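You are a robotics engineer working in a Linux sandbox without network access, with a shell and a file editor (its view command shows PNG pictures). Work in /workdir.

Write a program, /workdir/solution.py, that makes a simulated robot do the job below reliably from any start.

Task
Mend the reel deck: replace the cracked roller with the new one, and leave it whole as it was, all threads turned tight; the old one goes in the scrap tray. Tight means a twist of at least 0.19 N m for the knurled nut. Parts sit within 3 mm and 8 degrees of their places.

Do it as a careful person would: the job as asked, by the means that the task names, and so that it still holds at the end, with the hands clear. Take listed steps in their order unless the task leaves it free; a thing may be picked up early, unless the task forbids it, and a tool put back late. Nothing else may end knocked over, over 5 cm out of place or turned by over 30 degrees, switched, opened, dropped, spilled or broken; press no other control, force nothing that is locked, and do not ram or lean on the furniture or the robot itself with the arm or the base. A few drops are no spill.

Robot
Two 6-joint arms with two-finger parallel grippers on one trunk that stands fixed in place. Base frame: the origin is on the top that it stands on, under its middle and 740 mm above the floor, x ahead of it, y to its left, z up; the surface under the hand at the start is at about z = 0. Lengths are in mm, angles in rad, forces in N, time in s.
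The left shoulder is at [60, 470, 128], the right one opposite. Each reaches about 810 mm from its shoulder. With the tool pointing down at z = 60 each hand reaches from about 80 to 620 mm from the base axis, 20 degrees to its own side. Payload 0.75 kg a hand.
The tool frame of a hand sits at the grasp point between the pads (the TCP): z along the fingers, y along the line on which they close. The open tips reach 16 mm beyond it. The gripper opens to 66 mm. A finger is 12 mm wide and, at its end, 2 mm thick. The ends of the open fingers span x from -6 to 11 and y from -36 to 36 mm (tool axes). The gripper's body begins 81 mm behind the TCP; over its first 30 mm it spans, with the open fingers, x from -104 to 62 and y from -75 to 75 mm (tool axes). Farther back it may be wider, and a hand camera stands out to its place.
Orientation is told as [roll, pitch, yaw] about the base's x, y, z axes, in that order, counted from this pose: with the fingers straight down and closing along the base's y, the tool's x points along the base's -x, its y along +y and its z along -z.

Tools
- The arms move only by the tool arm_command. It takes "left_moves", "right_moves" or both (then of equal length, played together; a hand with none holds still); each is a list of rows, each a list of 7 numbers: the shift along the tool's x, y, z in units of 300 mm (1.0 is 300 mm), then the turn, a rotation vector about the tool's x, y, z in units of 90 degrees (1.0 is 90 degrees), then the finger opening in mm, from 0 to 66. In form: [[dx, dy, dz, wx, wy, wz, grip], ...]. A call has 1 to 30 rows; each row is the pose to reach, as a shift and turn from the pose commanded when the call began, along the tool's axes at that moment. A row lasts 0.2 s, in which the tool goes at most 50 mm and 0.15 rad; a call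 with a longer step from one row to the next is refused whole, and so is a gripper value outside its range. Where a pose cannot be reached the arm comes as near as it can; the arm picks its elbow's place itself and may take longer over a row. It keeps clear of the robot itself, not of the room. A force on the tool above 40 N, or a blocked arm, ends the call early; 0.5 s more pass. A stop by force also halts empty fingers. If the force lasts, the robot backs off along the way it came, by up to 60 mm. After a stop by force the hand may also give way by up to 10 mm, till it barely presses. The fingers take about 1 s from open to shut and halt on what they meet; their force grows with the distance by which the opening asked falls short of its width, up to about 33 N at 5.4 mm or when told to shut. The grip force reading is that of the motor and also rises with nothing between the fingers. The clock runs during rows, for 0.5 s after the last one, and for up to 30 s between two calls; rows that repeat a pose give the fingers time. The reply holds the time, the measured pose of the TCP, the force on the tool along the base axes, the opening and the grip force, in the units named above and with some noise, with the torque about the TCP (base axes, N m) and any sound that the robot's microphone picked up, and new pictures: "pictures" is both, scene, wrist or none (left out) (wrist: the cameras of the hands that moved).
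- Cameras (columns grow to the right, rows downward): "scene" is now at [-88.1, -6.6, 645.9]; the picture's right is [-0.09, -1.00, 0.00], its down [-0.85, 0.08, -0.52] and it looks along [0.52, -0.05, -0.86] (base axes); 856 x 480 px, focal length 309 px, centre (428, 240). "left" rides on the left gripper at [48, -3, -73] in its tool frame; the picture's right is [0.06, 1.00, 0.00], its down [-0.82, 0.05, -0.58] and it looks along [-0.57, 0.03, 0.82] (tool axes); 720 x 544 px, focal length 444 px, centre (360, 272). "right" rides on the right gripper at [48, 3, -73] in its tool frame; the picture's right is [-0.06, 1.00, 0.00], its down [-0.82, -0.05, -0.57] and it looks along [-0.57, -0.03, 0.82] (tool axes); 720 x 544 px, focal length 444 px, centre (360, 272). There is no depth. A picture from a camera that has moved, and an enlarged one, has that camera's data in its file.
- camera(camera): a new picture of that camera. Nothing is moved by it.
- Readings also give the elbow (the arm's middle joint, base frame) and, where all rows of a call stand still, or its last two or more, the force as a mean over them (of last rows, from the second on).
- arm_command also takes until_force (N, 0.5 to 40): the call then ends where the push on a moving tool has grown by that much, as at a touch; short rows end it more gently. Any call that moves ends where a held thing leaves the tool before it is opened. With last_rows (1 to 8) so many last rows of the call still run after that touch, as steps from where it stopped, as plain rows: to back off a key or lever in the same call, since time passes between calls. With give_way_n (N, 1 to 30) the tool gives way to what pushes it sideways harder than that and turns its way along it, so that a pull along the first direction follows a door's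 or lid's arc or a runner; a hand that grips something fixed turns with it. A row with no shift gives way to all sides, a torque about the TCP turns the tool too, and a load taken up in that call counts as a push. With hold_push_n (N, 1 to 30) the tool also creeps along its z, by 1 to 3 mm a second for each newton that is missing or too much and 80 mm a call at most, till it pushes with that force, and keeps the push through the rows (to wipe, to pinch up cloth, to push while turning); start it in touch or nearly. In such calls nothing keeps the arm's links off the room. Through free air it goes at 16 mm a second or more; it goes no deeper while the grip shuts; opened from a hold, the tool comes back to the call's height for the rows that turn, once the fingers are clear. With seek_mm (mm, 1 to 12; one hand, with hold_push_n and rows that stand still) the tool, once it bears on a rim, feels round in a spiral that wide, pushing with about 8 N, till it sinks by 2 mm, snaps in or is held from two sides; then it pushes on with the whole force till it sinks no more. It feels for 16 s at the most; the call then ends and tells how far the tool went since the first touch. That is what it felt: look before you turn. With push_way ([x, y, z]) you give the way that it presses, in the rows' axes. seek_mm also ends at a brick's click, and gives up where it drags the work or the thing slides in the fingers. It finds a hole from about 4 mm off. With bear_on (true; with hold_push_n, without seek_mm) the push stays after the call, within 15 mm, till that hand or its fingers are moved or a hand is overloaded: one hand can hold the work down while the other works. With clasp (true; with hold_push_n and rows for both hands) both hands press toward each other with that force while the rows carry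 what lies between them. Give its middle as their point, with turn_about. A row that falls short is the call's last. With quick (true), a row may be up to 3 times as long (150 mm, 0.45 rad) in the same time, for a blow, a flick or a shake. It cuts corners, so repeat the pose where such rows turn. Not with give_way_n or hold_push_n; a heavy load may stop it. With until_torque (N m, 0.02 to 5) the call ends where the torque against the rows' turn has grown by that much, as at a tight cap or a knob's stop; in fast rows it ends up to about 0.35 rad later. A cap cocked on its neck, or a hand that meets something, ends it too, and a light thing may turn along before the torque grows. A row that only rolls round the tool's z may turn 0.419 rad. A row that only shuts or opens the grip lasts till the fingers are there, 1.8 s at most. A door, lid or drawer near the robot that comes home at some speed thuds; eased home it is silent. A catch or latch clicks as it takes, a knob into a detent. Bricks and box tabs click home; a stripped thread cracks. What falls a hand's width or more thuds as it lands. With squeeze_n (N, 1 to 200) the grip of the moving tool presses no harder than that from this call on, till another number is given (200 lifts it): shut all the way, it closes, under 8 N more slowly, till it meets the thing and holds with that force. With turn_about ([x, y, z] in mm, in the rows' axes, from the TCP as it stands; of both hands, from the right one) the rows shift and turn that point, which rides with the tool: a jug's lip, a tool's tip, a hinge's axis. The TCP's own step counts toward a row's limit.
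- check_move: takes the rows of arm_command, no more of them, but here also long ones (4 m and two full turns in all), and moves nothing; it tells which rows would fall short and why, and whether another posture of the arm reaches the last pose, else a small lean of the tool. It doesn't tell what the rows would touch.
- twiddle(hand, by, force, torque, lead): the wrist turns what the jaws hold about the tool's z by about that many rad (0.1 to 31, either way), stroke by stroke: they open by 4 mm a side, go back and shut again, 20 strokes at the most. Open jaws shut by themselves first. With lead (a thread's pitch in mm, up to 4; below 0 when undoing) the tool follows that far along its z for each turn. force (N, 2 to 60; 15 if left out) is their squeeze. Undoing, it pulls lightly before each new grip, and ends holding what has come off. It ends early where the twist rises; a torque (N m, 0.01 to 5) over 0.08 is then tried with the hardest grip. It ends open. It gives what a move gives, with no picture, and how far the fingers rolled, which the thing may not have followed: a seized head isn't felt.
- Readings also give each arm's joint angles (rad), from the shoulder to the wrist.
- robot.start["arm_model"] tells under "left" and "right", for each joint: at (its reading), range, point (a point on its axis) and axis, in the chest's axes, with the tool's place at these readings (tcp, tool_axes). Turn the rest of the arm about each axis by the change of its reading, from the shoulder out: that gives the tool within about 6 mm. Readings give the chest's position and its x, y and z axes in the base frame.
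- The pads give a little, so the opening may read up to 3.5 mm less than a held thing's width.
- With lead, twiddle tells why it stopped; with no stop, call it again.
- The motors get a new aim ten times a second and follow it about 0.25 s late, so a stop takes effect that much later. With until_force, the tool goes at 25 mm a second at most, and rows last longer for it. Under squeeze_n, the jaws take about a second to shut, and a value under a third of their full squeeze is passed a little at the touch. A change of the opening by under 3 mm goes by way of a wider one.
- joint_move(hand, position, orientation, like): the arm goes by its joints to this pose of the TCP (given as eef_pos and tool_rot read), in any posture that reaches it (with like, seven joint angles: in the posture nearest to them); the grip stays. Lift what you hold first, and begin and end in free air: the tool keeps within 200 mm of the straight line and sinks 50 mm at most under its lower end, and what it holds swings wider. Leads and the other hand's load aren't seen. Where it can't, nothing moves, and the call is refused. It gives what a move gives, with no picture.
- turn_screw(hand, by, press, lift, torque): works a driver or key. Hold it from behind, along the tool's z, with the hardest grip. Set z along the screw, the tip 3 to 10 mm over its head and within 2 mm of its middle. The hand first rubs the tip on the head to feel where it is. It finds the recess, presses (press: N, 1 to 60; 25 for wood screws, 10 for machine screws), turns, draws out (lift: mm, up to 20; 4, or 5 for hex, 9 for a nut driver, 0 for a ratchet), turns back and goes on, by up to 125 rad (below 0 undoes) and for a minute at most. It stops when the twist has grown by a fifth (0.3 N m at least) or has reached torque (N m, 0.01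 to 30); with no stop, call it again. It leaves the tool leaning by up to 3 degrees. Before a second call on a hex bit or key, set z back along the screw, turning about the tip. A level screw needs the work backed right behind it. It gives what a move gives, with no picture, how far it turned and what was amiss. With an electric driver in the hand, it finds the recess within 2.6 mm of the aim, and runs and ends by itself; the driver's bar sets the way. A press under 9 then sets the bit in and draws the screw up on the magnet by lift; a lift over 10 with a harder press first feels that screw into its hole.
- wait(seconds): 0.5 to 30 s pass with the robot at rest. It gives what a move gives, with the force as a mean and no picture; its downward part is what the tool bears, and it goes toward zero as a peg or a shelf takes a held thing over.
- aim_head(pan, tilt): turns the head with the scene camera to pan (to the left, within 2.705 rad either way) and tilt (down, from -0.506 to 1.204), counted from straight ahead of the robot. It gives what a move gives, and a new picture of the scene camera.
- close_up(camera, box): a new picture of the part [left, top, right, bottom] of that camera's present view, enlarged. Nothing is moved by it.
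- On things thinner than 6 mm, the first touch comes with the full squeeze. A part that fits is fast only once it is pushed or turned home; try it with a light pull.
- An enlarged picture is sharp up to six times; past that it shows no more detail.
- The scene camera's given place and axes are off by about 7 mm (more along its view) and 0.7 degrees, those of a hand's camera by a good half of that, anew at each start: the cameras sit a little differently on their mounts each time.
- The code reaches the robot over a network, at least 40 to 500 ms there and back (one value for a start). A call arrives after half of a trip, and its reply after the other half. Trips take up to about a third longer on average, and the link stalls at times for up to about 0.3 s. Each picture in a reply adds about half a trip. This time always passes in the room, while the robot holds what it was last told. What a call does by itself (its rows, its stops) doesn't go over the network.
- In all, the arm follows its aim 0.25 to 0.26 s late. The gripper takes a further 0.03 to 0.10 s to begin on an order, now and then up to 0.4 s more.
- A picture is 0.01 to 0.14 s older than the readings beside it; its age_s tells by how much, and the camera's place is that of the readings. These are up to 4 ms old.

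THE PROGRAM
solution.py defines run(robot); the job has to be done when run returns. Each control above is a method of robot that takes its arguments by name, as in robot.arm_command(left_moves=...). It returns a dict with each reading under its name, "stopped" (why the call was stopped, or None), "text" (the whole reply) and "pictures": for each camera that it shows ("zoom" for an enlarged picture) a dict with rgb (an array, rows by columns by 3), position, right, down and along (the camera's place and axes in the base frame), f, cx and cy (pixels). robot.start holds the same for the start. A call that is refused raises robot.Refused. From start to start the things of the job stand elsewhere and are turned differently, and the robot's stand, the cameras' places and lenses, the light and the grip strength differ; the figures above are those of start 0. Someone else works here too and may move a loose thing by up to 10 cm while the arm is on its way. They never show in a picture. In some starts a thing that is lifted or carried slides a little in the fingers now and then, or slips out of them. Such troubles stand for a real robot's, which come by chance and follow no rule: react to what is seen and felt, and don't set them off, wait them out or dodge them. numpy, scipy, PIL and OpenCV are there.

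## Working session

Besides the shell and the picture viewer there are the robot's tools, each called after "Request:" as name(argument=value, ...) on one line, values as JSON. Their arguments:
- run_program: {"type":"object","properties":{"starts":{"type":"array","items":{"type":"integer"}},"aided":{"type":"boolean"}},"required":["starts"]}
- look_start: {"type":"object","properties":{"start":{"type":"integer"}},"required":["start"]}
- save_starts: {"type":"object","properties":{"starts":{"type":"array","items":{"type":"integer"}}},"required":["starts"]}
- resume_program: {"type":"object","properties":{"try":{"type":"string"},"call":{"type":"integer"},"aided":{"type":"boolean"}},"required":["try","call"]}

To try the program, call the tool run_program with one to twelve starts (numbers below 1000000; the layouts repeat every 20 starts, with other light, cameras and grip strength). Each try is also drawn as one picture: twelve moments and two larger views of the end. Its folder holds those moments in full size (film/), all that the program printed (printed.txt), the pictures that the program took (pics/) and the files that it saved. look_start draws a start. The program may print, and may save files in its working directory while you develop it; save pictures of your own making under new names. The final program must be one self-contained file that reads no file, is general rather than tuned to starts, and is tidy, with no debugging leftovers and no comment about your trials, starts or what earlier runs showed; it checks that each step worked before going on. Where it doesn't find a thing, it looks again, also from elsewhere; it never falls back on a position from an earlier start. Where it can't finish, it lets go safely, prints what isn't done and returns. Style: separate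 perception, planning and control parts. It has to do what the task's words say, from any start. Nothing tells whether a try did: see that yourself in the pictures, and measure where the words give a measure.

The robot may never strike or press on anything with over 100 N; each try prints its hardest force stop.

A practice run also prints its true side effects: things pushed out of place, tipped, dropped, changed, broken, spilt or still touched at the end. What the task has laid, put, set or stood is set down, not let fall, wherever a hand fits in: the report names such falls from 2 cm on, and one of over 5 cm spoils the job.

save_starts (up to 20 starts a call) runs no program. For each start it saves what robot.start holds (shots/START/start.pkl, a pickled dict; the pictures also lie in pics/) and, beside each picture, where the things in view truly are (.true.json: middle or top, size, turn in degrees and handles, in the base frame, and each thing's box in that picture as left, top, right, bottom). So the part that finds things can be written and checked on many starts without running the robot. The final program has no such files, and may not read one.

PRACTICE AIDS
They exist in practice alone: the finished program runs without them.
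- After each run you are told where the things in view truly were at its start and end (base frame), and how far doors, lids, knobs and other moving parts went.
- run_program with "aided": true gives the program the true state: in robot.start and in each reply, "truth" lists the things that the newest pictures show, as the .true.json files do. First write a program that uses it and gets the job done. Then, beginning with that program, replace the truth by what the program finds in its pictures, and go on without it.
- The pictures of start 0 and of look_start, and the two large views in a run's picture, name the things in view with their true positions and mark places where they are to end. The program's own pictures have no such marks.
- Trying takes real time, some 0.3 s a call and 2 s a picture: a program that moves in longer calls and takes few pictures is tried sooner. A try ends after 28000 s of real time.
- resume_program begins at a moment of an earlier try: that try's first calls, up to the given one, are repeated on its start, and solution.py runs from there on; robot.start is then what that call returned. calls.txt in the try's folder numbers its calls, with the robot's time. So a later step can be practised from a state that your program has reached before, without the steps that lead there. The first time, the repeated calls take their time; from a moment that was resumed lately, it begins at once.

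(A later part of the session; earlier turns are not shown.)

View /workdir/view/all0.png

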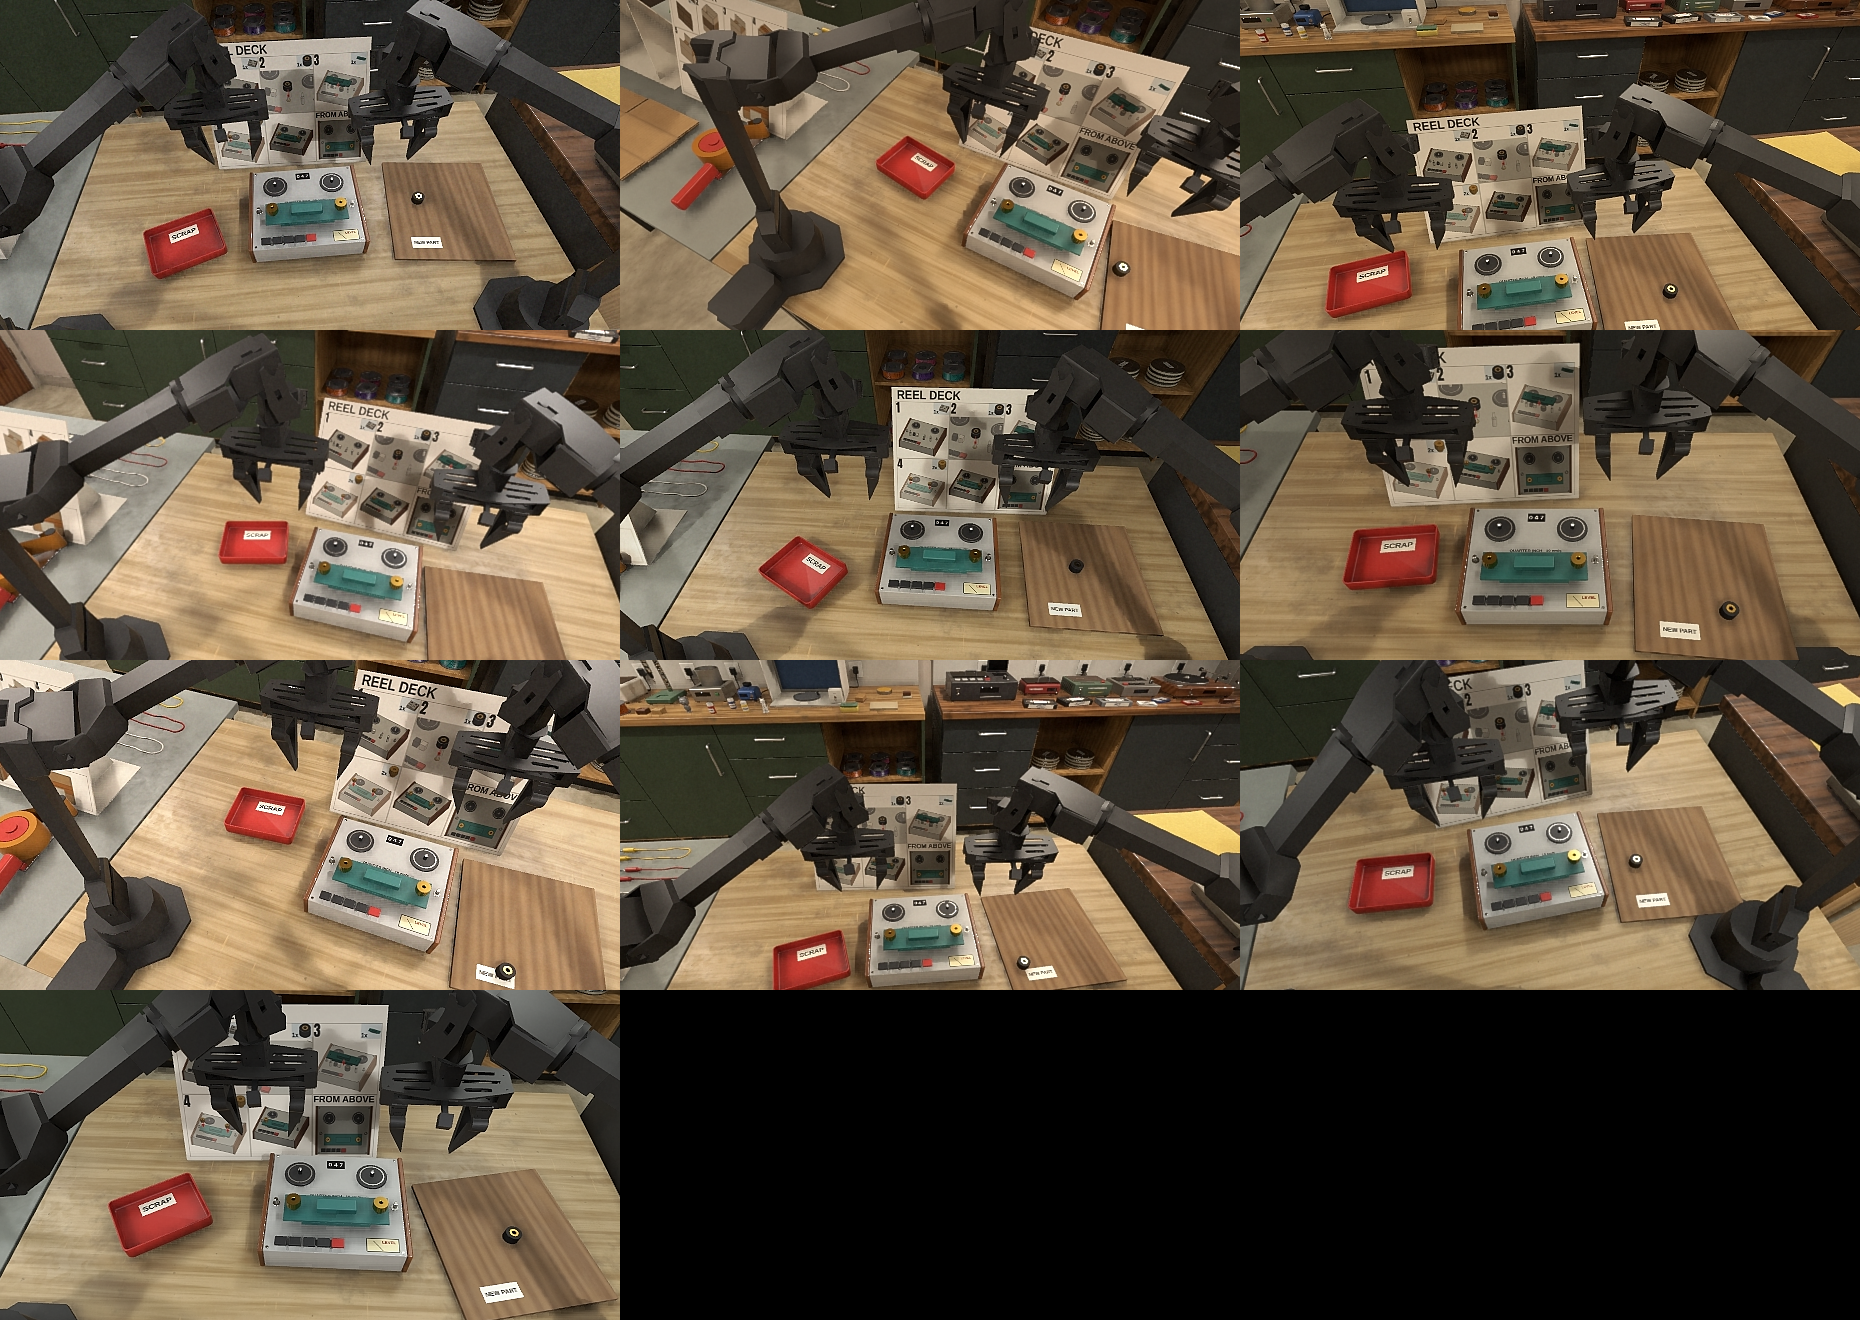

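View /workdir/view/all1.png

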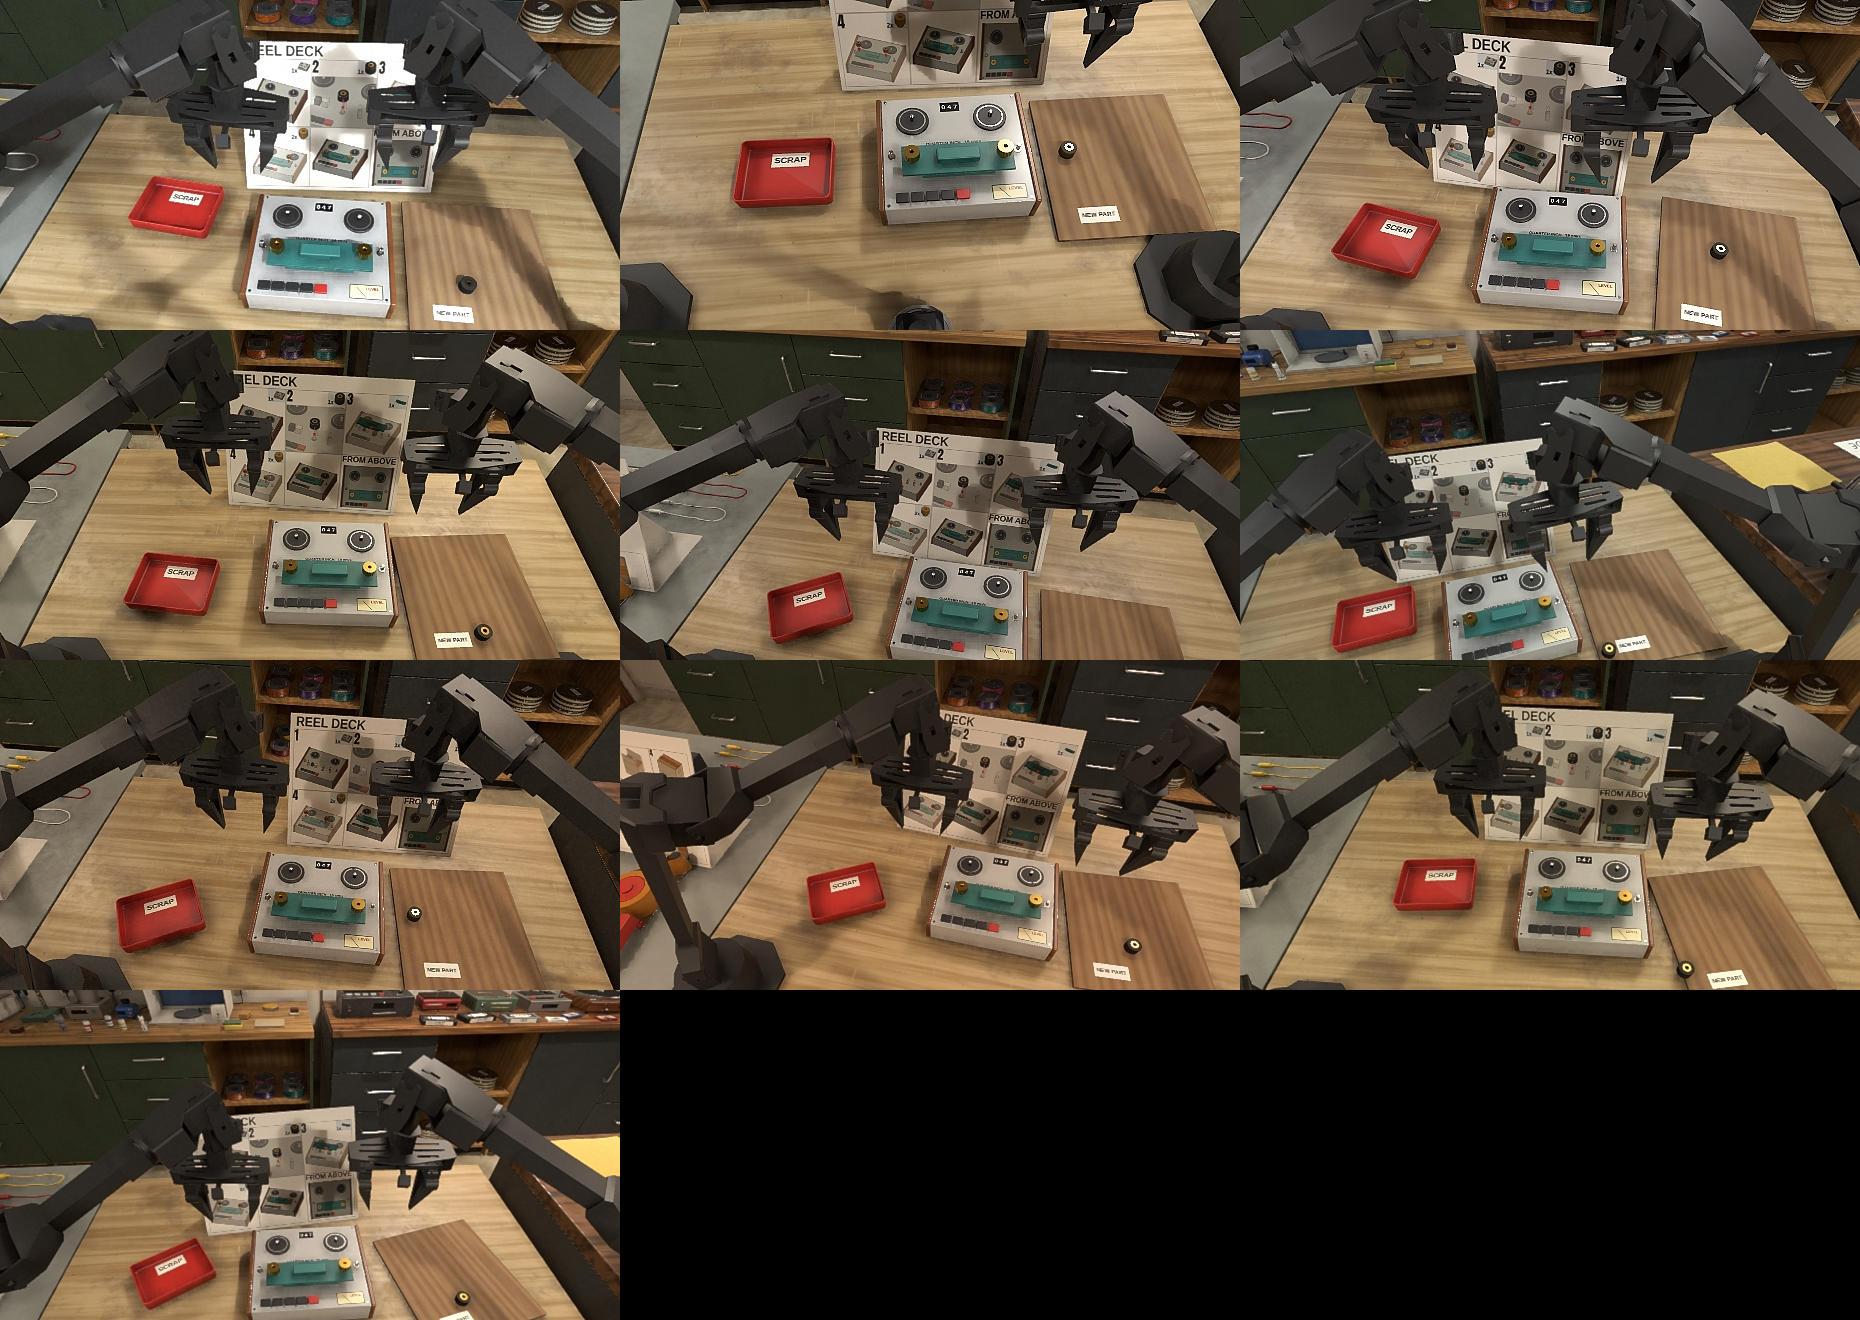

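```bash
cd /workdir && cat > solution.py <<'EOF'
import numpy as np
def run(robot):
    print(dir(robot))
    rows=lambda d,n:[[d[0]*(i+1)/n/300,d[1]*(i+1)/n/300,d[2]*(i+1)/n/300,0,0,0,66] for i in range(n)]
    r=robot.arm_command(left_moves=rows([0,250,0],8),right_moves=rows([0,-200,0],8),pictures='both')
    print(r['text']); print(r.keys())
    r=robot.aim_head(pan=0.0,tilt=0.75)
    print(r['text'])
    p=r['pictures']['scene']
    def proj(X):
        d=np.array(X)-p['position']; z=d@p['along']
        return p['cx']+p['f']*(d@p['right'])/z, p['cy']+p['f']*(d@p['down'])/z
    u,v=proj([655,-11,133])
    r=robot.close_up(camera='scene',box=[int(u-90),int(v-70),int(u+90),int(v+70)])
    print(r['text'], {k:(v if k!='rgb' else v.shape) for k,v in r['pictures']['zoom'].items()})
    u,v=proj([370,-30,80])
    r=robot.close_up(camera='scene',box=[int(u-72),int(v-50),int(u+72),int(v+50)])
    print(r['text'], {k:(v if k!='rgb' else v.shape) for k,v in r['pictures']['zoom'].items()})
    print(r.get('truth'))
EOF
```

```text
(no output)
```

Request:
run_program(starts=[0], aided=true)

```text
start 0: the program ran to its end; ended at 4 s after 4 calls; force stops 0; side effects: none; picture: runs/002_start0/film.png
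truly, at the start (base frame, mm): new roller middle [395.0, -323.0, 20.0], turned -61.0 degrees; head cover middle [328.0, -30.0, 94.0], turned -90.0 degrees; knurled nut middle [328.0, 45.0, 104.0], turned -90.0 degrees; knurled nut middle [328.0, -105.0, 104.0], turned -90.0 degrees; scrap tray inside top [321.0, 264.0, 4.0], turned -70.0 degrees; portable reel deck middle [370.0, -30.0, 52.0], turned -90.0 degrees; scrap tray middle [321.0, 264.0, 15.0], turned -70.0 degrees; spares board middle [370.0, -383.0, 6.0], turned -96.0 degrees; reel deck leaflet middle [655.0, -11.0, 133.0], turned -91.0 degrees
truly, at the end (base frame, mm): new roller middle [395.0, -323.0, 20.0], turned -61.0 degrees; head cover middle [328.0, -30.0, 94.0], turned -90.0 degrees; knurled nut middle [328.0, 45.0, 104.0], turned -90.0 degrees; knurled nut middle [328.0, -105.0, 104.0], turned -90.0 degrees; scrap tray inside top [321.0, 264.0, 4.0], turned -70.0 degrees; spares board middle [370.0, -383.0, 6.0], turned -96.0 degrees; scrap tray middle [321.0, 264.0, 15.0], turned -70.0 degrees; film viewer plug middle [197.0, -685.0, 215.0], turned 90.0 degrees; film viewer take-up reel middle [312.0, -779.0, 260.0], turned to 0.0 degrees (shut 0.0, open 360.0); film viewer cord middle [214.0, -752.0, 134.0]; portable reel deck middle [370.0, -30.0, 52.0], turned -90.0 degrees
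truly, parts that move: film viewer take-up reel turns from 0 (shut) to 360 (open) degrees: 0 at the start, 0 to 0 on the way, 0 at the end
ht_joint angles: [0.363, -0.278, 0.0, 1.737, 0.003, 1.7, 0.365]
right_elbow: [37.0, -479.2, 433.1]
chest position: [0.1, -0.1, 128.2]
chest axes: [[1.0, 0.0, 0.0], [0.0, 1.0, 0.0], [0.0, 0.0, 1.0]]
head pan, tilt: [0.002, 0.75]
3.43 times; it has an f, cx and cy of its own {'position': array([-7.110e+01,  1.000e-01,  6.684e+02]), 'right': array([ 0.0013, -1.    ,  0.    ]), 'down': array([-0.6815, -0.0009, -0.7318]), 'along': array([ 0.7318,  0.0009, -0.6815]), 'f': 1059.8, 'cx': 414.3, 'cy': 363.4, 'age_s': 0.018, 'rgb': (480, 856, 3)}
4.80 times; it has an f, cx and cy of its own {'position': array([-7.110e+01,  1.000e-01,  6.684e+02]), 'right': array([ 0.0013, -1.    ,  0.    ]), 'down': array([-0.6815, -0.0009, -0.7318]), 'along': array([ 0.7318,  0.0009, -0.6815]), 'f': 1483.7, 'cx': 365.6, 'cy': -24.0, 'age_s': 0.037, 'rgb': (480, 856, 3)}
[{'name': 'new roller', 'centre': [395.0, -323.0, 20.0], 'size': [30.0, 30.0, 18.0], 'yaw': -61.0, 'tilt': 0, 'foot_top_z': [11.0, 29.0]}, {'name': 'head cover', 'centre': [328.0, -30.0, 94.0], 'size': [184.0, 56.0, 27.0], 'yaw': -90.0, 'tilt': 0, 'foot_top_z': [80.0, 107.0]}, {'name': 'knurled nut', 'centre': [328.0, 45.0, 104.0], 'size': [26.0, 26.0, 23.0], 'yaw': -90.0, 'tilt': 0, 'foot_top_z': [93.0, 116.0]}, {'name': 'knurled nut', 'centre': [328.0, -105.0, 104.0], 'size': [26.0, 26.0, 23.0], 'yaw': -90.0, 'tilt': 0, 'foot_top_z': [93.0, 116.0]}, {'name': 'scrap tray inside', 'top': [321.0, 264.0, 4.0], 'size': [156.0, 116.0], 'yaw': -70.0}, {'name': 'spares board', 'centre': [370.0, -383.0, 6.0], 'size': [280.0, 310.0, 11.0], 'yaw': -96.0, 'tilt': 0, 'foot_top_z': [0.0, 11.0]}, {'name':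 'scrap tray', 'centre': [321.0, 264.0, 15.0], 'size': [170.0, 130.0, 30.0], 'yaw': -70.0, 'tilt': 0, 'foot_top_z': [0.0, 30.0]}, {'name': 'film viewer plug', 'centre': [197.0, -685.0, 215.0], 'size': [36.0, 40.0, 43.0], 'yaw': 90.0, 'tilt': 90, 'foot_top_z': [195.0, 235.0]}, {'name': 'film viewer take-up reel', 'centre': [312.0, -779.0, 260.0], 'handles': [[340.0, -735.0, 260.0]], 'moves': 'turns', 'axis': [-1.0, 0.0, 0.0], 'pivot': [320.0, -780.0, 260.0], 'now': 0.0, 'shut_open': [0.0, 360.0]}, {'name': 'film viewer cord', 'centre': [214.0, -752.0, 134.0], 'corners': [[237.0, -857.0, 136.0], [237.0, -857.0, 136.0], [215.0, -684.0, 131.0], [205.0, -688.0, 172.0]], 'top_z': 185.0}, {'name': 'portable reel deck', 'centre': [370.0, -30.0, 52.0], 'size': [270.0, 234.0, 104.0], 'yaw': -90.0, 'tilt': 0, 'foot_top_z': [0.0, 104.0]}]
```

```bash
cd /workdir && ls -R runs/002_start0; head -c 2500 runs/002_start0/printed.txt; cat runs/002_start0/calls.txt
```

```text
runs/002_start0:
calls.txt
film
film.png
pics
printed.txt
solution.py

runs/002_start0/film:
00_0s.png
01_0s.png
02_2s.png
03_2s.png
04_2s.png
05_2s.png
06_4s.png
07_4s.png
08_4s.png
09_4s.png
10_4s.png
11_4s.png

runs/002_start0/pics:
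000_left.json
000_left.png
000_right.json
000_right.png
000_scene.json
000_scene.png
001_left.json
001_left.png
001_right.json
001_right.png
001_scene.json
001_scene.png
002_scene.json
002_scene.png
003_zoom.json
003_zoom.png
004_zoom.json
004_zoom.png
['Refused', '__class__', '__delattr__', '__dict__', '__dir__', '__doc__', '__eq__', '__firstlineno__', '__format__', '__ge__', '__getattr__', '__getattribute__', '__getstate__', '__gt__', '__hash__', '__init__', '__init_subclass__', '__le__', '__lt__', '__module__', '__ne__', '__new__', '__reduce__', '__reduce_ex__', '__repr__', '__setattr__', '__sizeof__', '__static_attributes__', '__str__', '__subclasshook__', '__weakref__', '_answer', '_n', 'start']
clock: 2.2
left_eef_pos: [341.2, 353.7, 267.0]
left_tool_rot: [0.005, 0.019, -0.001]
left_ft_force: [10.9, -5.9, 6.1]
left_moment: [0.17, 0.18, 0.04]
left_gripper_width: 66.0
left_gripper_force: 0.1
left_joint angles: [0.391, -0.162, 0.0, 1.623, 0.003, 1.7, 0.387]
left_elbow: [68.9, 465.8, 434.0]
right_eef_pos: [312.2, -372.1, 266.7]
right_tool_rot: [-0.001, 0.017, 0.0]
right_ft_force: [8.8, 4.8, 5.5]
right_moment: [0.07, -0.2, -0.04]
right_gripper_width: 66.0
right_gripper_force: 0.0
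right_joint angles: [0.367, -0.276, 0.0, 1.735, 0.003, 1.7, 0.367]
right_elbow: [37.0, -479.2, 433.1]
left joints allow a turn about the tool's z of: [3.316, -2.618]
right joints allow a turn about the tool's z of: [2.618, -3.316]
chest position: [0.1, -0.1, 128.2]
chest axes: [[1.0, 0.0, 0.0], [0.0, 1.0, 0.0], [0.0, 0.0, 1.0]]
head pan, tilt: [-0.093, 1.026]
dict_keys(['stopped', 'text', 'clock', 'left_eef_pos', 'left_tool_rot', 'left_ft_force', 'left_moment', 'left_gripper_width', 'left_gripper_force', 'left_joint angles', 'left_elbow', 'right_eef_pos', 'right_tool_rot', 'right_ft_force', 'right_moment', 'right_gripper_width', 'right_gripper_force', 'right_joint angles', 'right_elbow', "left joints allow a turn about the tool's z of", "right joints allow a turn about the tool's z of", 'chest position', 'chest axes', 'head pan, tilt', 'truth', 'pictures'])
clock: 3.6
left_eef_pos: [341.2, 355.0, 266.2]
left_tool_rot: [0.005, 0.021, -0.001]
left_ft_force: [10.3, -5.0, 5.8]
left_moment: [0.2, 0.29, 0.02]
left_gripper_width: 66.0
left_gripper_force: 0.0
left_joint angles: [0.386, -0.164, 0.0, 1.627, 0.003, 1.7, 0.384]
left_elbow: [68.9, 465.8, 434.0]
right_eef_pos: [312.0, -373.1, 266.7]
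right_tool_rot: [-0.001, 0.017, -0.002]
right_ft_force: [9.7, 5.1, 4.2]
right_moment: [-0.02, -0.21, -0.06]
right_gripper_width: 66.0
right_gripper_force: 0.1
right_joint angles: [0.363, -0.278, 0.0, 1.737, 0.003, 1.7, 0.365]
right_elbow: [37.0, -479.2, 433.1]
chest position: [0.1, -0.1, 128.2]
chest axes: [[1.0, 0.0, 0.0], [0.0, 1.0, 0.0], [0.0,1 2.2 s arm_command
2 3.6 s aim_head
3 3.7 s close_up
4 3.8 s close_up
```

View /workdir/runs/002_start0/pics/003_zoom.png

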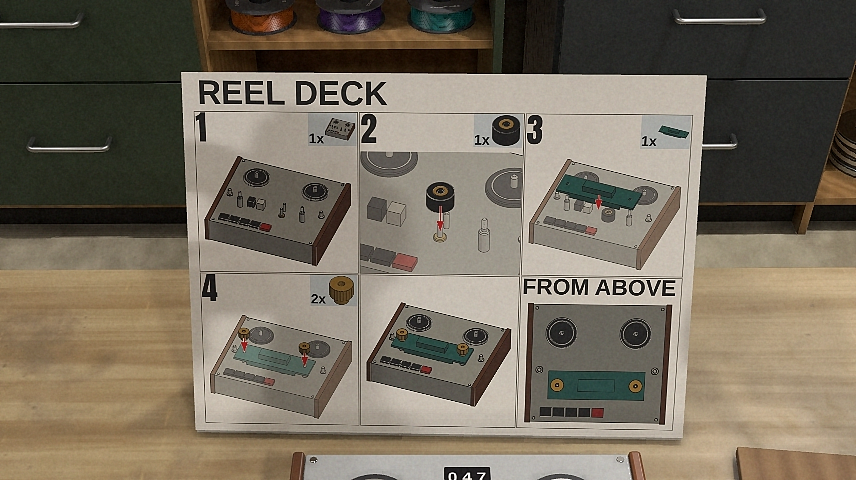

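View /workdir/runs/002_start0/pics/004_zoom.png

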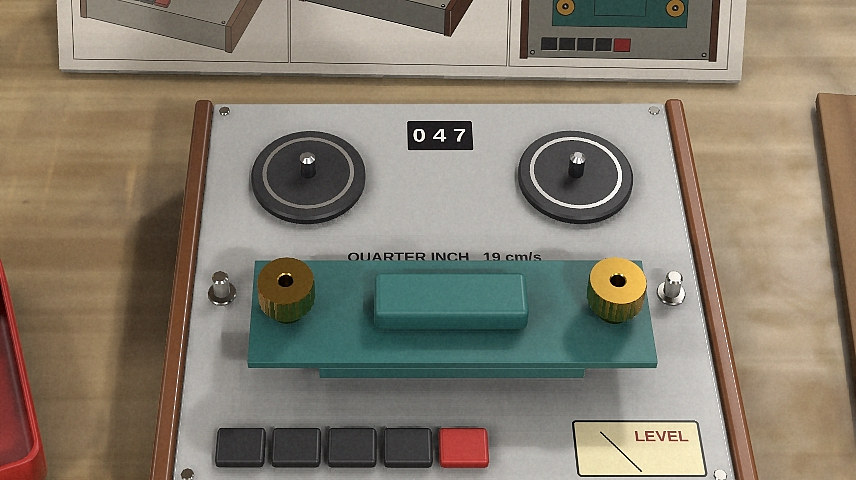

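View /workdir/runs/002_start0/film.png

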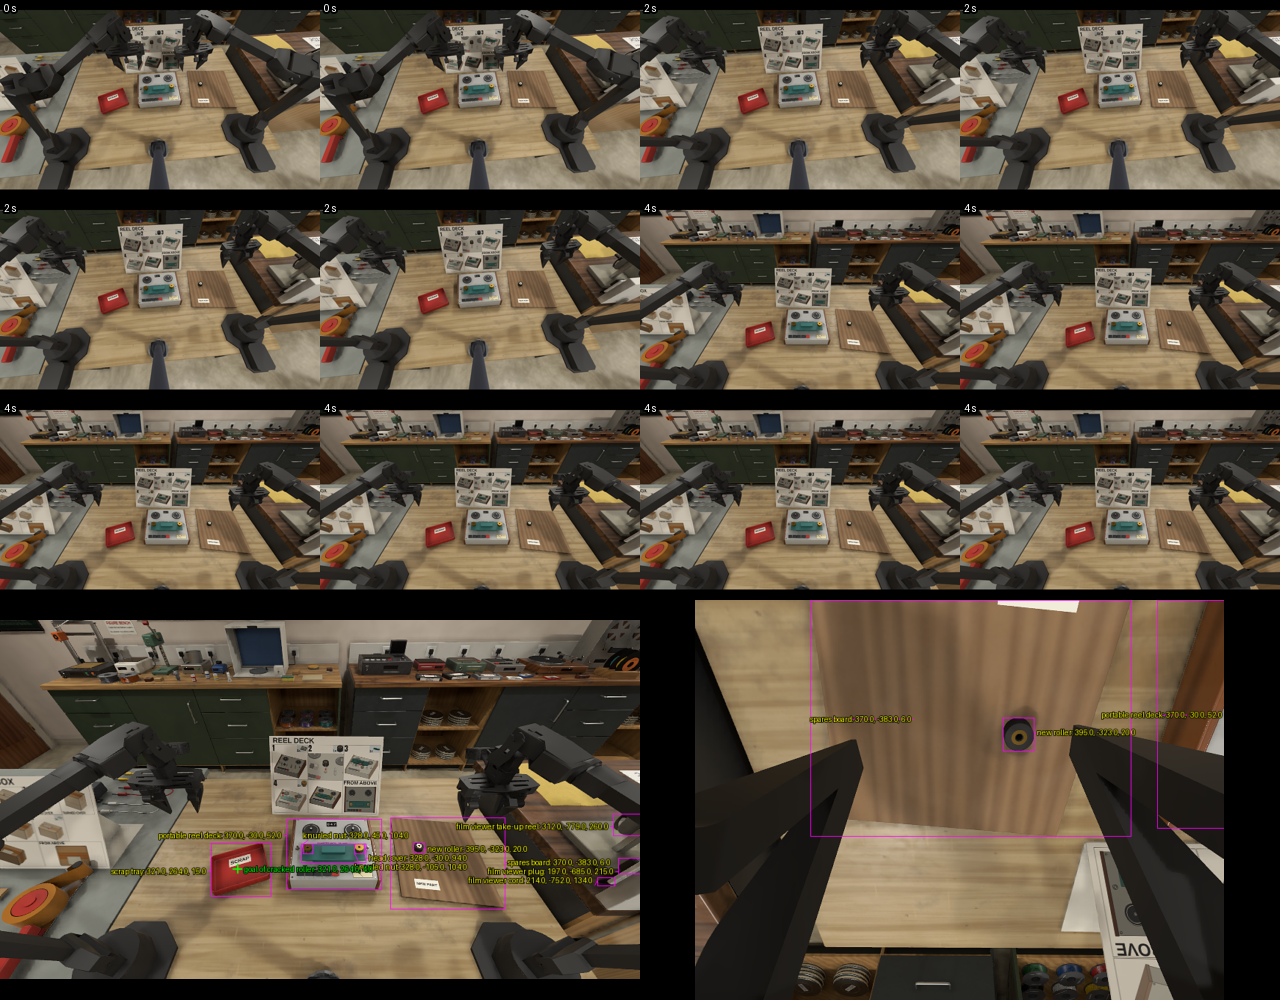

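```bash
mkdir -p /workdir/dev && cd /workdir/dev && cat > base.py <<'EOF'
import numpy as np, pickle, cv2
from scipy.spatial.transform import Rotation as Rot
R0=np.diag([-1.,1,-1])
def rpy2R(r): return Rot.from_euler('xyz',r).as_matrix()@R0
def R2rpy(R): return Rot.from_matrix(R@R0).as_euler('xyz')
LOG=[]
class Bot:
    def __init__(s,robot):
        s.r=robot; s.last=robot.start; s.n=0
        s.cmd={h:s.meas(h) for h in('left','right')}
        s.grip={h:s.last[h+'_gripper_width'] for h in('left','right')}
    def call(s,name,tag='',**kw):
        r=getattr(s.r,name)(**kw); s.n+=1
        if 'left_eef_pos' in r: s.last=r
        LOG.append((s.n,name,tag,kw,{k:(v if k!='pictures' else {c:{a:b for a,b in p.items() if a!='rgb'} for c,p in v.items()}) for k,v in r.items()},{h:(a.copy(),b.copy()) for h,(a,b) in s.cmd.items()}))
        return r
    def save(s): pickle.dump(LOG,open('log.pkl','wb'))
    def meas(s,h): return np.array(s.last[h+'_eef_pos']),rpy2R(s.last[h+'_tool_rot'])
    def sync(s,h): s.cmd[h]=s.meas(h)
    def move(s,h,p=None,R=None,grip=None,step=30,hold=1,tag='',**kw):
        p0,Ra=s.cmd[h]
        p=p0 if p is None else np.array(p,float); R=Ra if R is None else R
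        if grip is not None: s.grip[h]=grip
        d=Ra.T@(p-p0); w=Rot.from_matrix(Ra.T@R).as_rotvec()
        n=max(1,int(np.ceil(np.linalg.norm(d)/step)),int(np.ceil(np.linalg.norm(w)/0.12)))
        rows=[[*(d*f/300),*(w*f/(np.pi/2)),s.grip[h]] for f in [(i+1)/n for i in range(n)]+[1]*hold]
        s.cmd[h]=(p,R)
        r=s.call('arm_command',tag=tag,**{h+'_moves':[[float(x) for x in q] for q in rows[:30]]},**kw)
        if r['stopped']: print('STOP',r['stopped'])
        return r
    def show(s,h,tag=''):
        L=s.last; p,R=s.cmd[h]
        print(s.n,tag,'t',L['clock'],'cmd',np.round(p,1),'pos',L[h+'_eef_pos'],'rot',L[h+'_tool_rot'],'F',L[h+'_ft_force'],'M',L[h+'_moment'],'w',L[h+'_gripper_width'],L[h+'_gripper_force'])
    def extra(s,r):
        known=('clock','left_','right_','chest','head pan','left joints','right joints')
        for l in r['text'].split('\n'):
            if not l.startswith(known): print('    >>',l)
    def truth(s,name):
        return [t for t in s.last.get('truth',[]) if t['name']==name]
EOF
cat > e1.py <<'EOF'
def run(robot):
    b=Bot(robot)
    try:
        b.move('left',[340,330,270],rpy2R([0,0,0]))
        h='right'
        for i,(p,rpy) in enumerate([([300,-30,300],[0,0,0]),([370,-30,300],[0,0.5,0]),([330,-30,230],[0,0.3,0]),([300,-105,200],[0,0,0]),([328,-105,150],[0,0,0]),([328,-105,150],[0,0,0.8]),([328,-105,150],[0,0,1.57]),([328,-105,150],[0,0,-0.8]),([328,-30,150],[0,0,0]),([328,45,150],[0,0,0])]):
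            b.move(h,p,rpy2R(rpy),pictures='wrist',hold=3); b.show(h)
        b.move(h,[328,-105,160],rpy2R([0,0,0]),hold=3); b.show(h)
        for ax in range(3):
            for d in [1,1,1,1,1,1,-1,-1,-1,-1,-1,-1]:
                p=b.cmd[h][0].copy(); p[ax]+=d
                b.move(h,p,hold=1); b.show(h)
        for g in (40,26,10,0):
            b.move(h,grip=g,hold=0,pictures='wrist'); b.show(h)
    finally: b.save()
EOF
cat base.py e1.py > ../solution.py
```

```text
(no output)
```

Request:
run_program(starts=[0], aided=true)

```text
start 0: the program ran to its end; ended at 67 s after 52 calls; force stops 0; side effects: none; picture: runs/003_start0/film.png
truly, at the start (base frame, mm): new roller middle [395.0, -323.0, 20.0], turned -61.0 degrees; head cover middle [328.0, -30.0, 94.0], turned -90.0 degrees; knurled nut middle [328.0, 45.0, 104.0], turned -90.0 degrees; knurled nut middle [328.0, -105.0, 104.0], turned -90.0 degrees; scrap tray inside top [321.0, 264.0, 4.0], turned -70.0 degrees; portable reel deck middle [370.0, -30.0, 52.0], turned -90.0 degrees; scrap tray middle [321.0, 264.0, 15.0], turned -70.0 degrees; spares board middle [370.0, -383.0, 6.0], turned -96.0 degrees; reel deck leaflet middle [655.0, -11.0, 133.0], turned -91.0 degrees
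truly, at the end (base frame, mm): new roller middle [395.0, -323.0, 20.0], turned -61.0 degrees; head cover middle [337.0, -23.0, 94.0], turned -88.0 degrees; knurled nut middle [335.0, 52.0, 104.0], turned -89.0 degrees; knurled nut middle [339.0, -98.0, 105.0], turned -16.0 degrees; scrap tray inside top [321.0, 264.0, 4.0], turned -70.0 degrees; portable reel deck middle [379.0, -22.0, 52.0], turned -88.0 degrees; scrap tray middle [321.0, 264.0, 15.0], turned -70.0 degrees; spares board middle [370.0, -383.0, 6.0], turned -96.0 degrees; reel deck leaflet middle [655.0, -11.0, 133.0], turned -91.0 degrees
 146.4] rot [-0.007, -0.485, 0.002] F [3.3, 9.1, 1.7] M [-0.23, 0.16, -0.16] w 66.0 0.1
36  t 51.1 cmd [ 328. -105.  160.] pos [331.2, -126.3, 145.7] rot [-0.01, -0.483, 0.002] F [3.6, 9.4, 1.2] M [-0.17, 0.11, -0.13] w 66.0 0.0
37  t 52.1 cmd [ 328. -105.  161.] pos [331.1, -126.8, 145.2] rot [-0.012, -0.483, 0.004] F [4.3, 9.9, 0.4] M [0.05, 0.02, -0.03] w 66.0 0.0
38  t 53.1 cmd [ 328. -105.  162.] pos [330.7, -126.6, 145.4] rot [-0.012, -0.483, 0.004] F [3.7, 5.9, -1.6] M [0.18, -0.04, 0.04] w 66.0 0.1
39  t 54.1 cmd [ 328. -105.  163.] pos [330.6, -127.1, 145.5] rot [-0.014, -0.482, 0.003] F [3.9, 5.5, -2.2] M [0.29, -0.06, 0.11] w 66.0 0.0
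40  t 55.1 cmd [ 328. -105.  164.] pos [330.5, -127.1, 145.6] rot [-0.014, -0.482, 0.003] F [3.6, 4.5, -1.5] M [0.26, -0.04, 0.13] w 66.0 0.0
41  t 56.0 cmd [ 328. -105.  165.] pos [330.5, -127.8, 145.8] rot [-0.016, -0.482, 0.003] F [3.9, 4.9, -2.7] M [0.24, -0.12, 0.12] w 66.0 0.0
42  t 57.0 cmd [ 328. -105.  166.] pos [329.9, -128.3, 145.9] rot [-0.019, -0.482, 0.004] F [4.8, 6.7, -2.3] M [0.18, -0.1, 0.11] w 66.0 0.1
43  t 58.0 cmd [ 328. -105.  165.] pos [329.8, -128.3, 146.1] rot [-0.019, -0.482, 0.004] F [3.8, 6.6, -1.6] M [-0.02, -0.03, -0.03] w 66.0 0.1
44  t 59.0 cmd [ 328. -105.  164.] pos [329.8, -128.3, 146.2] rot [-0.019, -0.482, 0.004] F [3.7, 6.8, -1.6] M [-0.02, -0.02, -0.04] w 66.0 0.1
45  t 60.0 cmd [ 328. -105.  163.] pos [329.8, -128.4, 146.3] rot [-0.017, -0.482, 0.004] F [2.6, 6.6, -0.7] M [-0.2, 0.07, -0.13] w 66.0 0.0
46  t 60.9 cmd [ 328. -105.  162.] pos [330.0, -127.8, 146.3] rot [-0.014, -0.484, 0.003] F [3.5, 8.0, 0.4] M [-0.28, 0.12, -0.19] w 66.0 0.0
47  t 61.9 cmd [ 328. -105.  161.] pos [330.0, -127.9, 146.3] rot [-0.014, -0.484, 0.003] F [1.4, 7.9, 2.3] M [-0.23, 0.09, -0.15] w 66.0 0.1
48  t 62.9 cmd [ 328. -105.  160.] pos [330.4, -127.1, 146.4] rot [-0.009, -0.484, 0.004] F [1.6, 6.7, 2.4] M [-0.21, 0.18, -0.17] w 66.0 0.1
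49  t 64.1 cmd [ 328. -105.  160.] pos [331.1, -127.0, 146.4] rot [-0.009, -0.487, 0.003] F [4.4, 8.8, 2.4] M [-0.23, 0.15, -0.1] w 40.0 0.0
50  t 65.1 cmd [ 328. -105.  160.] pos [330.9, -127.1, 146.2] rot [-0.007, -0.485, 0.002] F [0.9, 6.6, 1.2] M [-0.19, 0.01, -0.13] w 26.0 0.0
51  t 66.1 cmd [ 328. -105.  160.] pos [331.6, -126.9, 146.4] rot [-0.005, -0.49, 0.002] F [4.3, 9.1, 2.4] M [-0.12, 0.14, -0.12] w 10.0 0.0
52  t 67.2 cmd [ 328. -105.  160.] pos [331.4, -127.0, 146.2] rot [-0.003, -0.487, 0.0] F [1.7, 6.3, 0.0] M [-0.23, -0.01, -0.11] w 0.0 25.4
```

```bash
cd /workdir && head -20 runs/003_start0/printed.txt; ls runs/003_start0 runs/003_start0/pics | head -50 | tr '\n' ' '; python3 -c "
import pickle
L=pickle.load(open('runs/003_start0/log.pkl','rb'))
for l in L[:12]:
    known=('clock','left_','right_','chest','head pan','left joints','right joints')
    print(l[0],[x for x in l[4]['text'].split('\n') if not x.startswith(known)], l[4]['right_joint angles'])
"
```

```text
2  t 4.0 cmd [300. -30. 300.] pos [304.2, -49.4, 293.5] rot [0.016, -0.01, 0.002] F [-4.4, -8.1, -8.7] M [2.08, -1.14, 0.08] w 66.0 0.0
3  t 4.8 cmd [370. -30. 300.] pos [304.0, -48.4, 295.8] rot [0.026, -0.012, 0.005] F [-4.4, -6.1, -8.0] M [2.02, -1.23, -0.03] w 66.0 0.1
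4  t 6.8 cmd [330. -30. 230.] pos [302.4, -51.3, 201.3] rot [-0.023, -0.18, 0.003] F [10.2, 17.8, 6.1] M [-0.26, 0.19, 0.0] w 66.0 0.0
5  t 8.6 cmd [ 300. -105.  200.] pos [288.9, -127.1, 164.8] rot [-0.016, -0.485, 0.005] F [5.4, 13.4, 1.5] M [-0.1, 0.13, -0.08] w 66.0 0.1
6  t 10.2 cmd [ 328. -105.  150.] pos [333.7, -130.5, 142.1] rot [0.004, -0.488, -0.004] F [-5.5, -9.9, -2.1] M [-0.17, 0.11, -0.14] w 66.0 0.0
7  t 12.9 cmd [ 328. -105.  150.] pos [337.6, -125.8, 146.2] rot [-0.361, -0.362, 0.855] F [0.6, 2.2, 3.5] M [0.37, -0.02, 0.07] w 65.9 0.1
8  t 15.5 cmd [ 328. -105.  150.] pos [335.6, -126.9, 145.0] rot [-0.494, -0.016, 1.571] F [0.8, 0.7, 2.6] M [0.01, -0.1, 0.02] w 66.0 0.1
9  t 20.7 cmd [ 328. -105.  150.] pos [335.8, -129.7, 139.0] rot [0.361, -0.335, -0.862] F [-1.4, -2.5, -1.8] M [-0.14, -0.02, 0.0] w 66.0 0.1
10  t 23.4 cmd [328. -30. 150.] pos [336.7, -55.9, 142.3] rot [0.004, -0.492, -0.007] F [-5.3, -13.6, -3.6] M [0.25, -0.18, 0.14] w 66.0 0.0
11  t 25.2 cmd [328.  45. 150.] pos [337.4, 20.2, 143.7] rot [0.0, -0.492, -0.005] F [-6.9, -19.1, -4.9] M [0.26, -0.18, 0.11] w 66.0 0.0
12  t 27.6 cmd [ 328. -105.  160.] pos [330.5, -126.7, 142.2] rot [-0.017, -0.478, 0.003] F [5.4, 12.2, 0.8] M [-0.2, 0.12, -0.16] w 66.0 0.1
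13  t 28.6 cmd [ 329. -105.  160.] pos [330.6, -126.9, 142.2] rot [-0.017, -0.48, 0.005] F [4.1, 8.3, -1.1] M [-0.04, 0.08, -0.12] w 66.0 0.2
14  t 29.6 cmd [ 330. -105.  160.] pos [331.6, -127.7, 142.6] rot [-0.019, -0.48, 0.005] F [4.0, 6.8, -0.8] M [-0.16, 0.07, -0.15] w 66.0 0.2
15  t 30.6 cmd [ 331. -105.  160.] pos [332.3, -128.5, 142.8] rot [-0.021, -0.48, 0.009] F [0.8, 1.3, -3.4] M [0.03, -0.05, -0.03] w 66.0 0.0
16  t 31.6 cmd [ 332. -105.  160.] pos [333.1, -128.8, 143.1] rot [-0.021, -0.48, 0.009] F [0.5, 3.0, -3.5] M [-0.01, -0.04, 0.0] w 66.0 0.0
17  t 32.5 cmd [ 333. -105.  160.] pos [334.0, -129.3, 143.4] rot [-0.023, -0.48, 0.011] F [-1.1, -1.0, -5.4] M [0.08, -0.12, 0.04] w 66.0 0.0
18  t 33.5 cmd [ 334. -105.  160.] pos [334.5, -129.5, 143.8] rot [-0.023, -0.48, 0.011] F [-2.2, -1.0, -5.9] M [0.05, -0.06, 0.03] w 66.0 0.0
19  t 34.5 cmd [ 333. -105.  160.] pos [334.6, -129.3, 144.1] rot [-0.021, -0.48, 0.009] F [-0.2, 1.6, -3.5] M [-0.04, -0.05, -0.02] w 66.0 0.1
20  t 35.5 cmd [ 332. -105.  160.] pos [334.6, -129.2, 144.4] rot [-0.021, -0.48, 0.009] F [2.2, 4.0, -1.5] M [-0.15, 0.03, -0.01] w 66.0 0.0
21  t 36.5 cmd [ 331. -105.  160.] pos [334.6, -129.1, 144.5] rot [-0.019, -0.482, 0.009] F [2.5, 3.7, -1.7] M [-0.01, 0.06, 0.04] w 66.0 0.1
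runs/003_start0: calls.txt film film.png log.pkl pics printed.txt solution.py  runs/003_start0/pics: 000_left.json 000_left.png 000_right.json 000_right.png 000_scene.json 000_scene.png 002_right.json 002_right.png 003_right.json 003_right.png 004_right.json 004_right.png 006_right.json 006_right.png 007_right.json 007_right.png 008_right.json 008_right.png 010_right.json 010_right.png 011_right.json 011_right.png 013_right.json 013_right.png 014_right.json 014_right.png 059_right.json 059_right.png 060_right.json 060_right.png 061_right.json 061_right.png 062_right.json 062_right.png 1 [] [0.871, 0.115, 0.0, 1.299, 0.002, 1.744, 0.871]
2 ['right hand out of reach, approached as far as the arm can: row 5 (row 5: joint 5 at its end (1 is at the shoulder); short by 23.0 mm and 0.0 rad)'] [1.045, 0.693, 0.0, 0.267, 0.0, 2.164, 1.042]
3 ['right hand out of reach, approached as far as the arm can: row 1 (row 1: joint 5 at its end (1 is at the shoulder); short by 13.0 mm and 0.087 rad)'] [1.045, 0.688, 0.0, 0.267, 0.003, 2.159, 1.042]
4 [] [1.117, 0.4, 0.0, 1.117, -0.169, 1.567, 1.11]
5 [] [1.196, 0.077, 0.0, 1.768, -0.496, 1.168, 1.361]
6 [] [1.084, 0.14, 0.0, 1.766, -0.497, 1.049, 1.297]
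7 [] [1.082, 0.141, 0.0, 1.754, -0.508, 1.038, 0.51]
8 [] [1.082, 0.141, 0.0, 1.754, -0.497, 1.044, -0.274]
9 [] [1.08, 0.15, 0.0, 1.761, -0.501, 1.045, 2.094]
10 [] [1.155, 0.358, 0.0, 1.447, -0.487, 1.171, 1.318]
11 [] [1.213, 0.627, 0.0, 0.998, -0.469, 1.358, 1.283]
12 [] [1.094, 0.155, 0.0, 1.738, -0.49, 1.082, 1.293]
```

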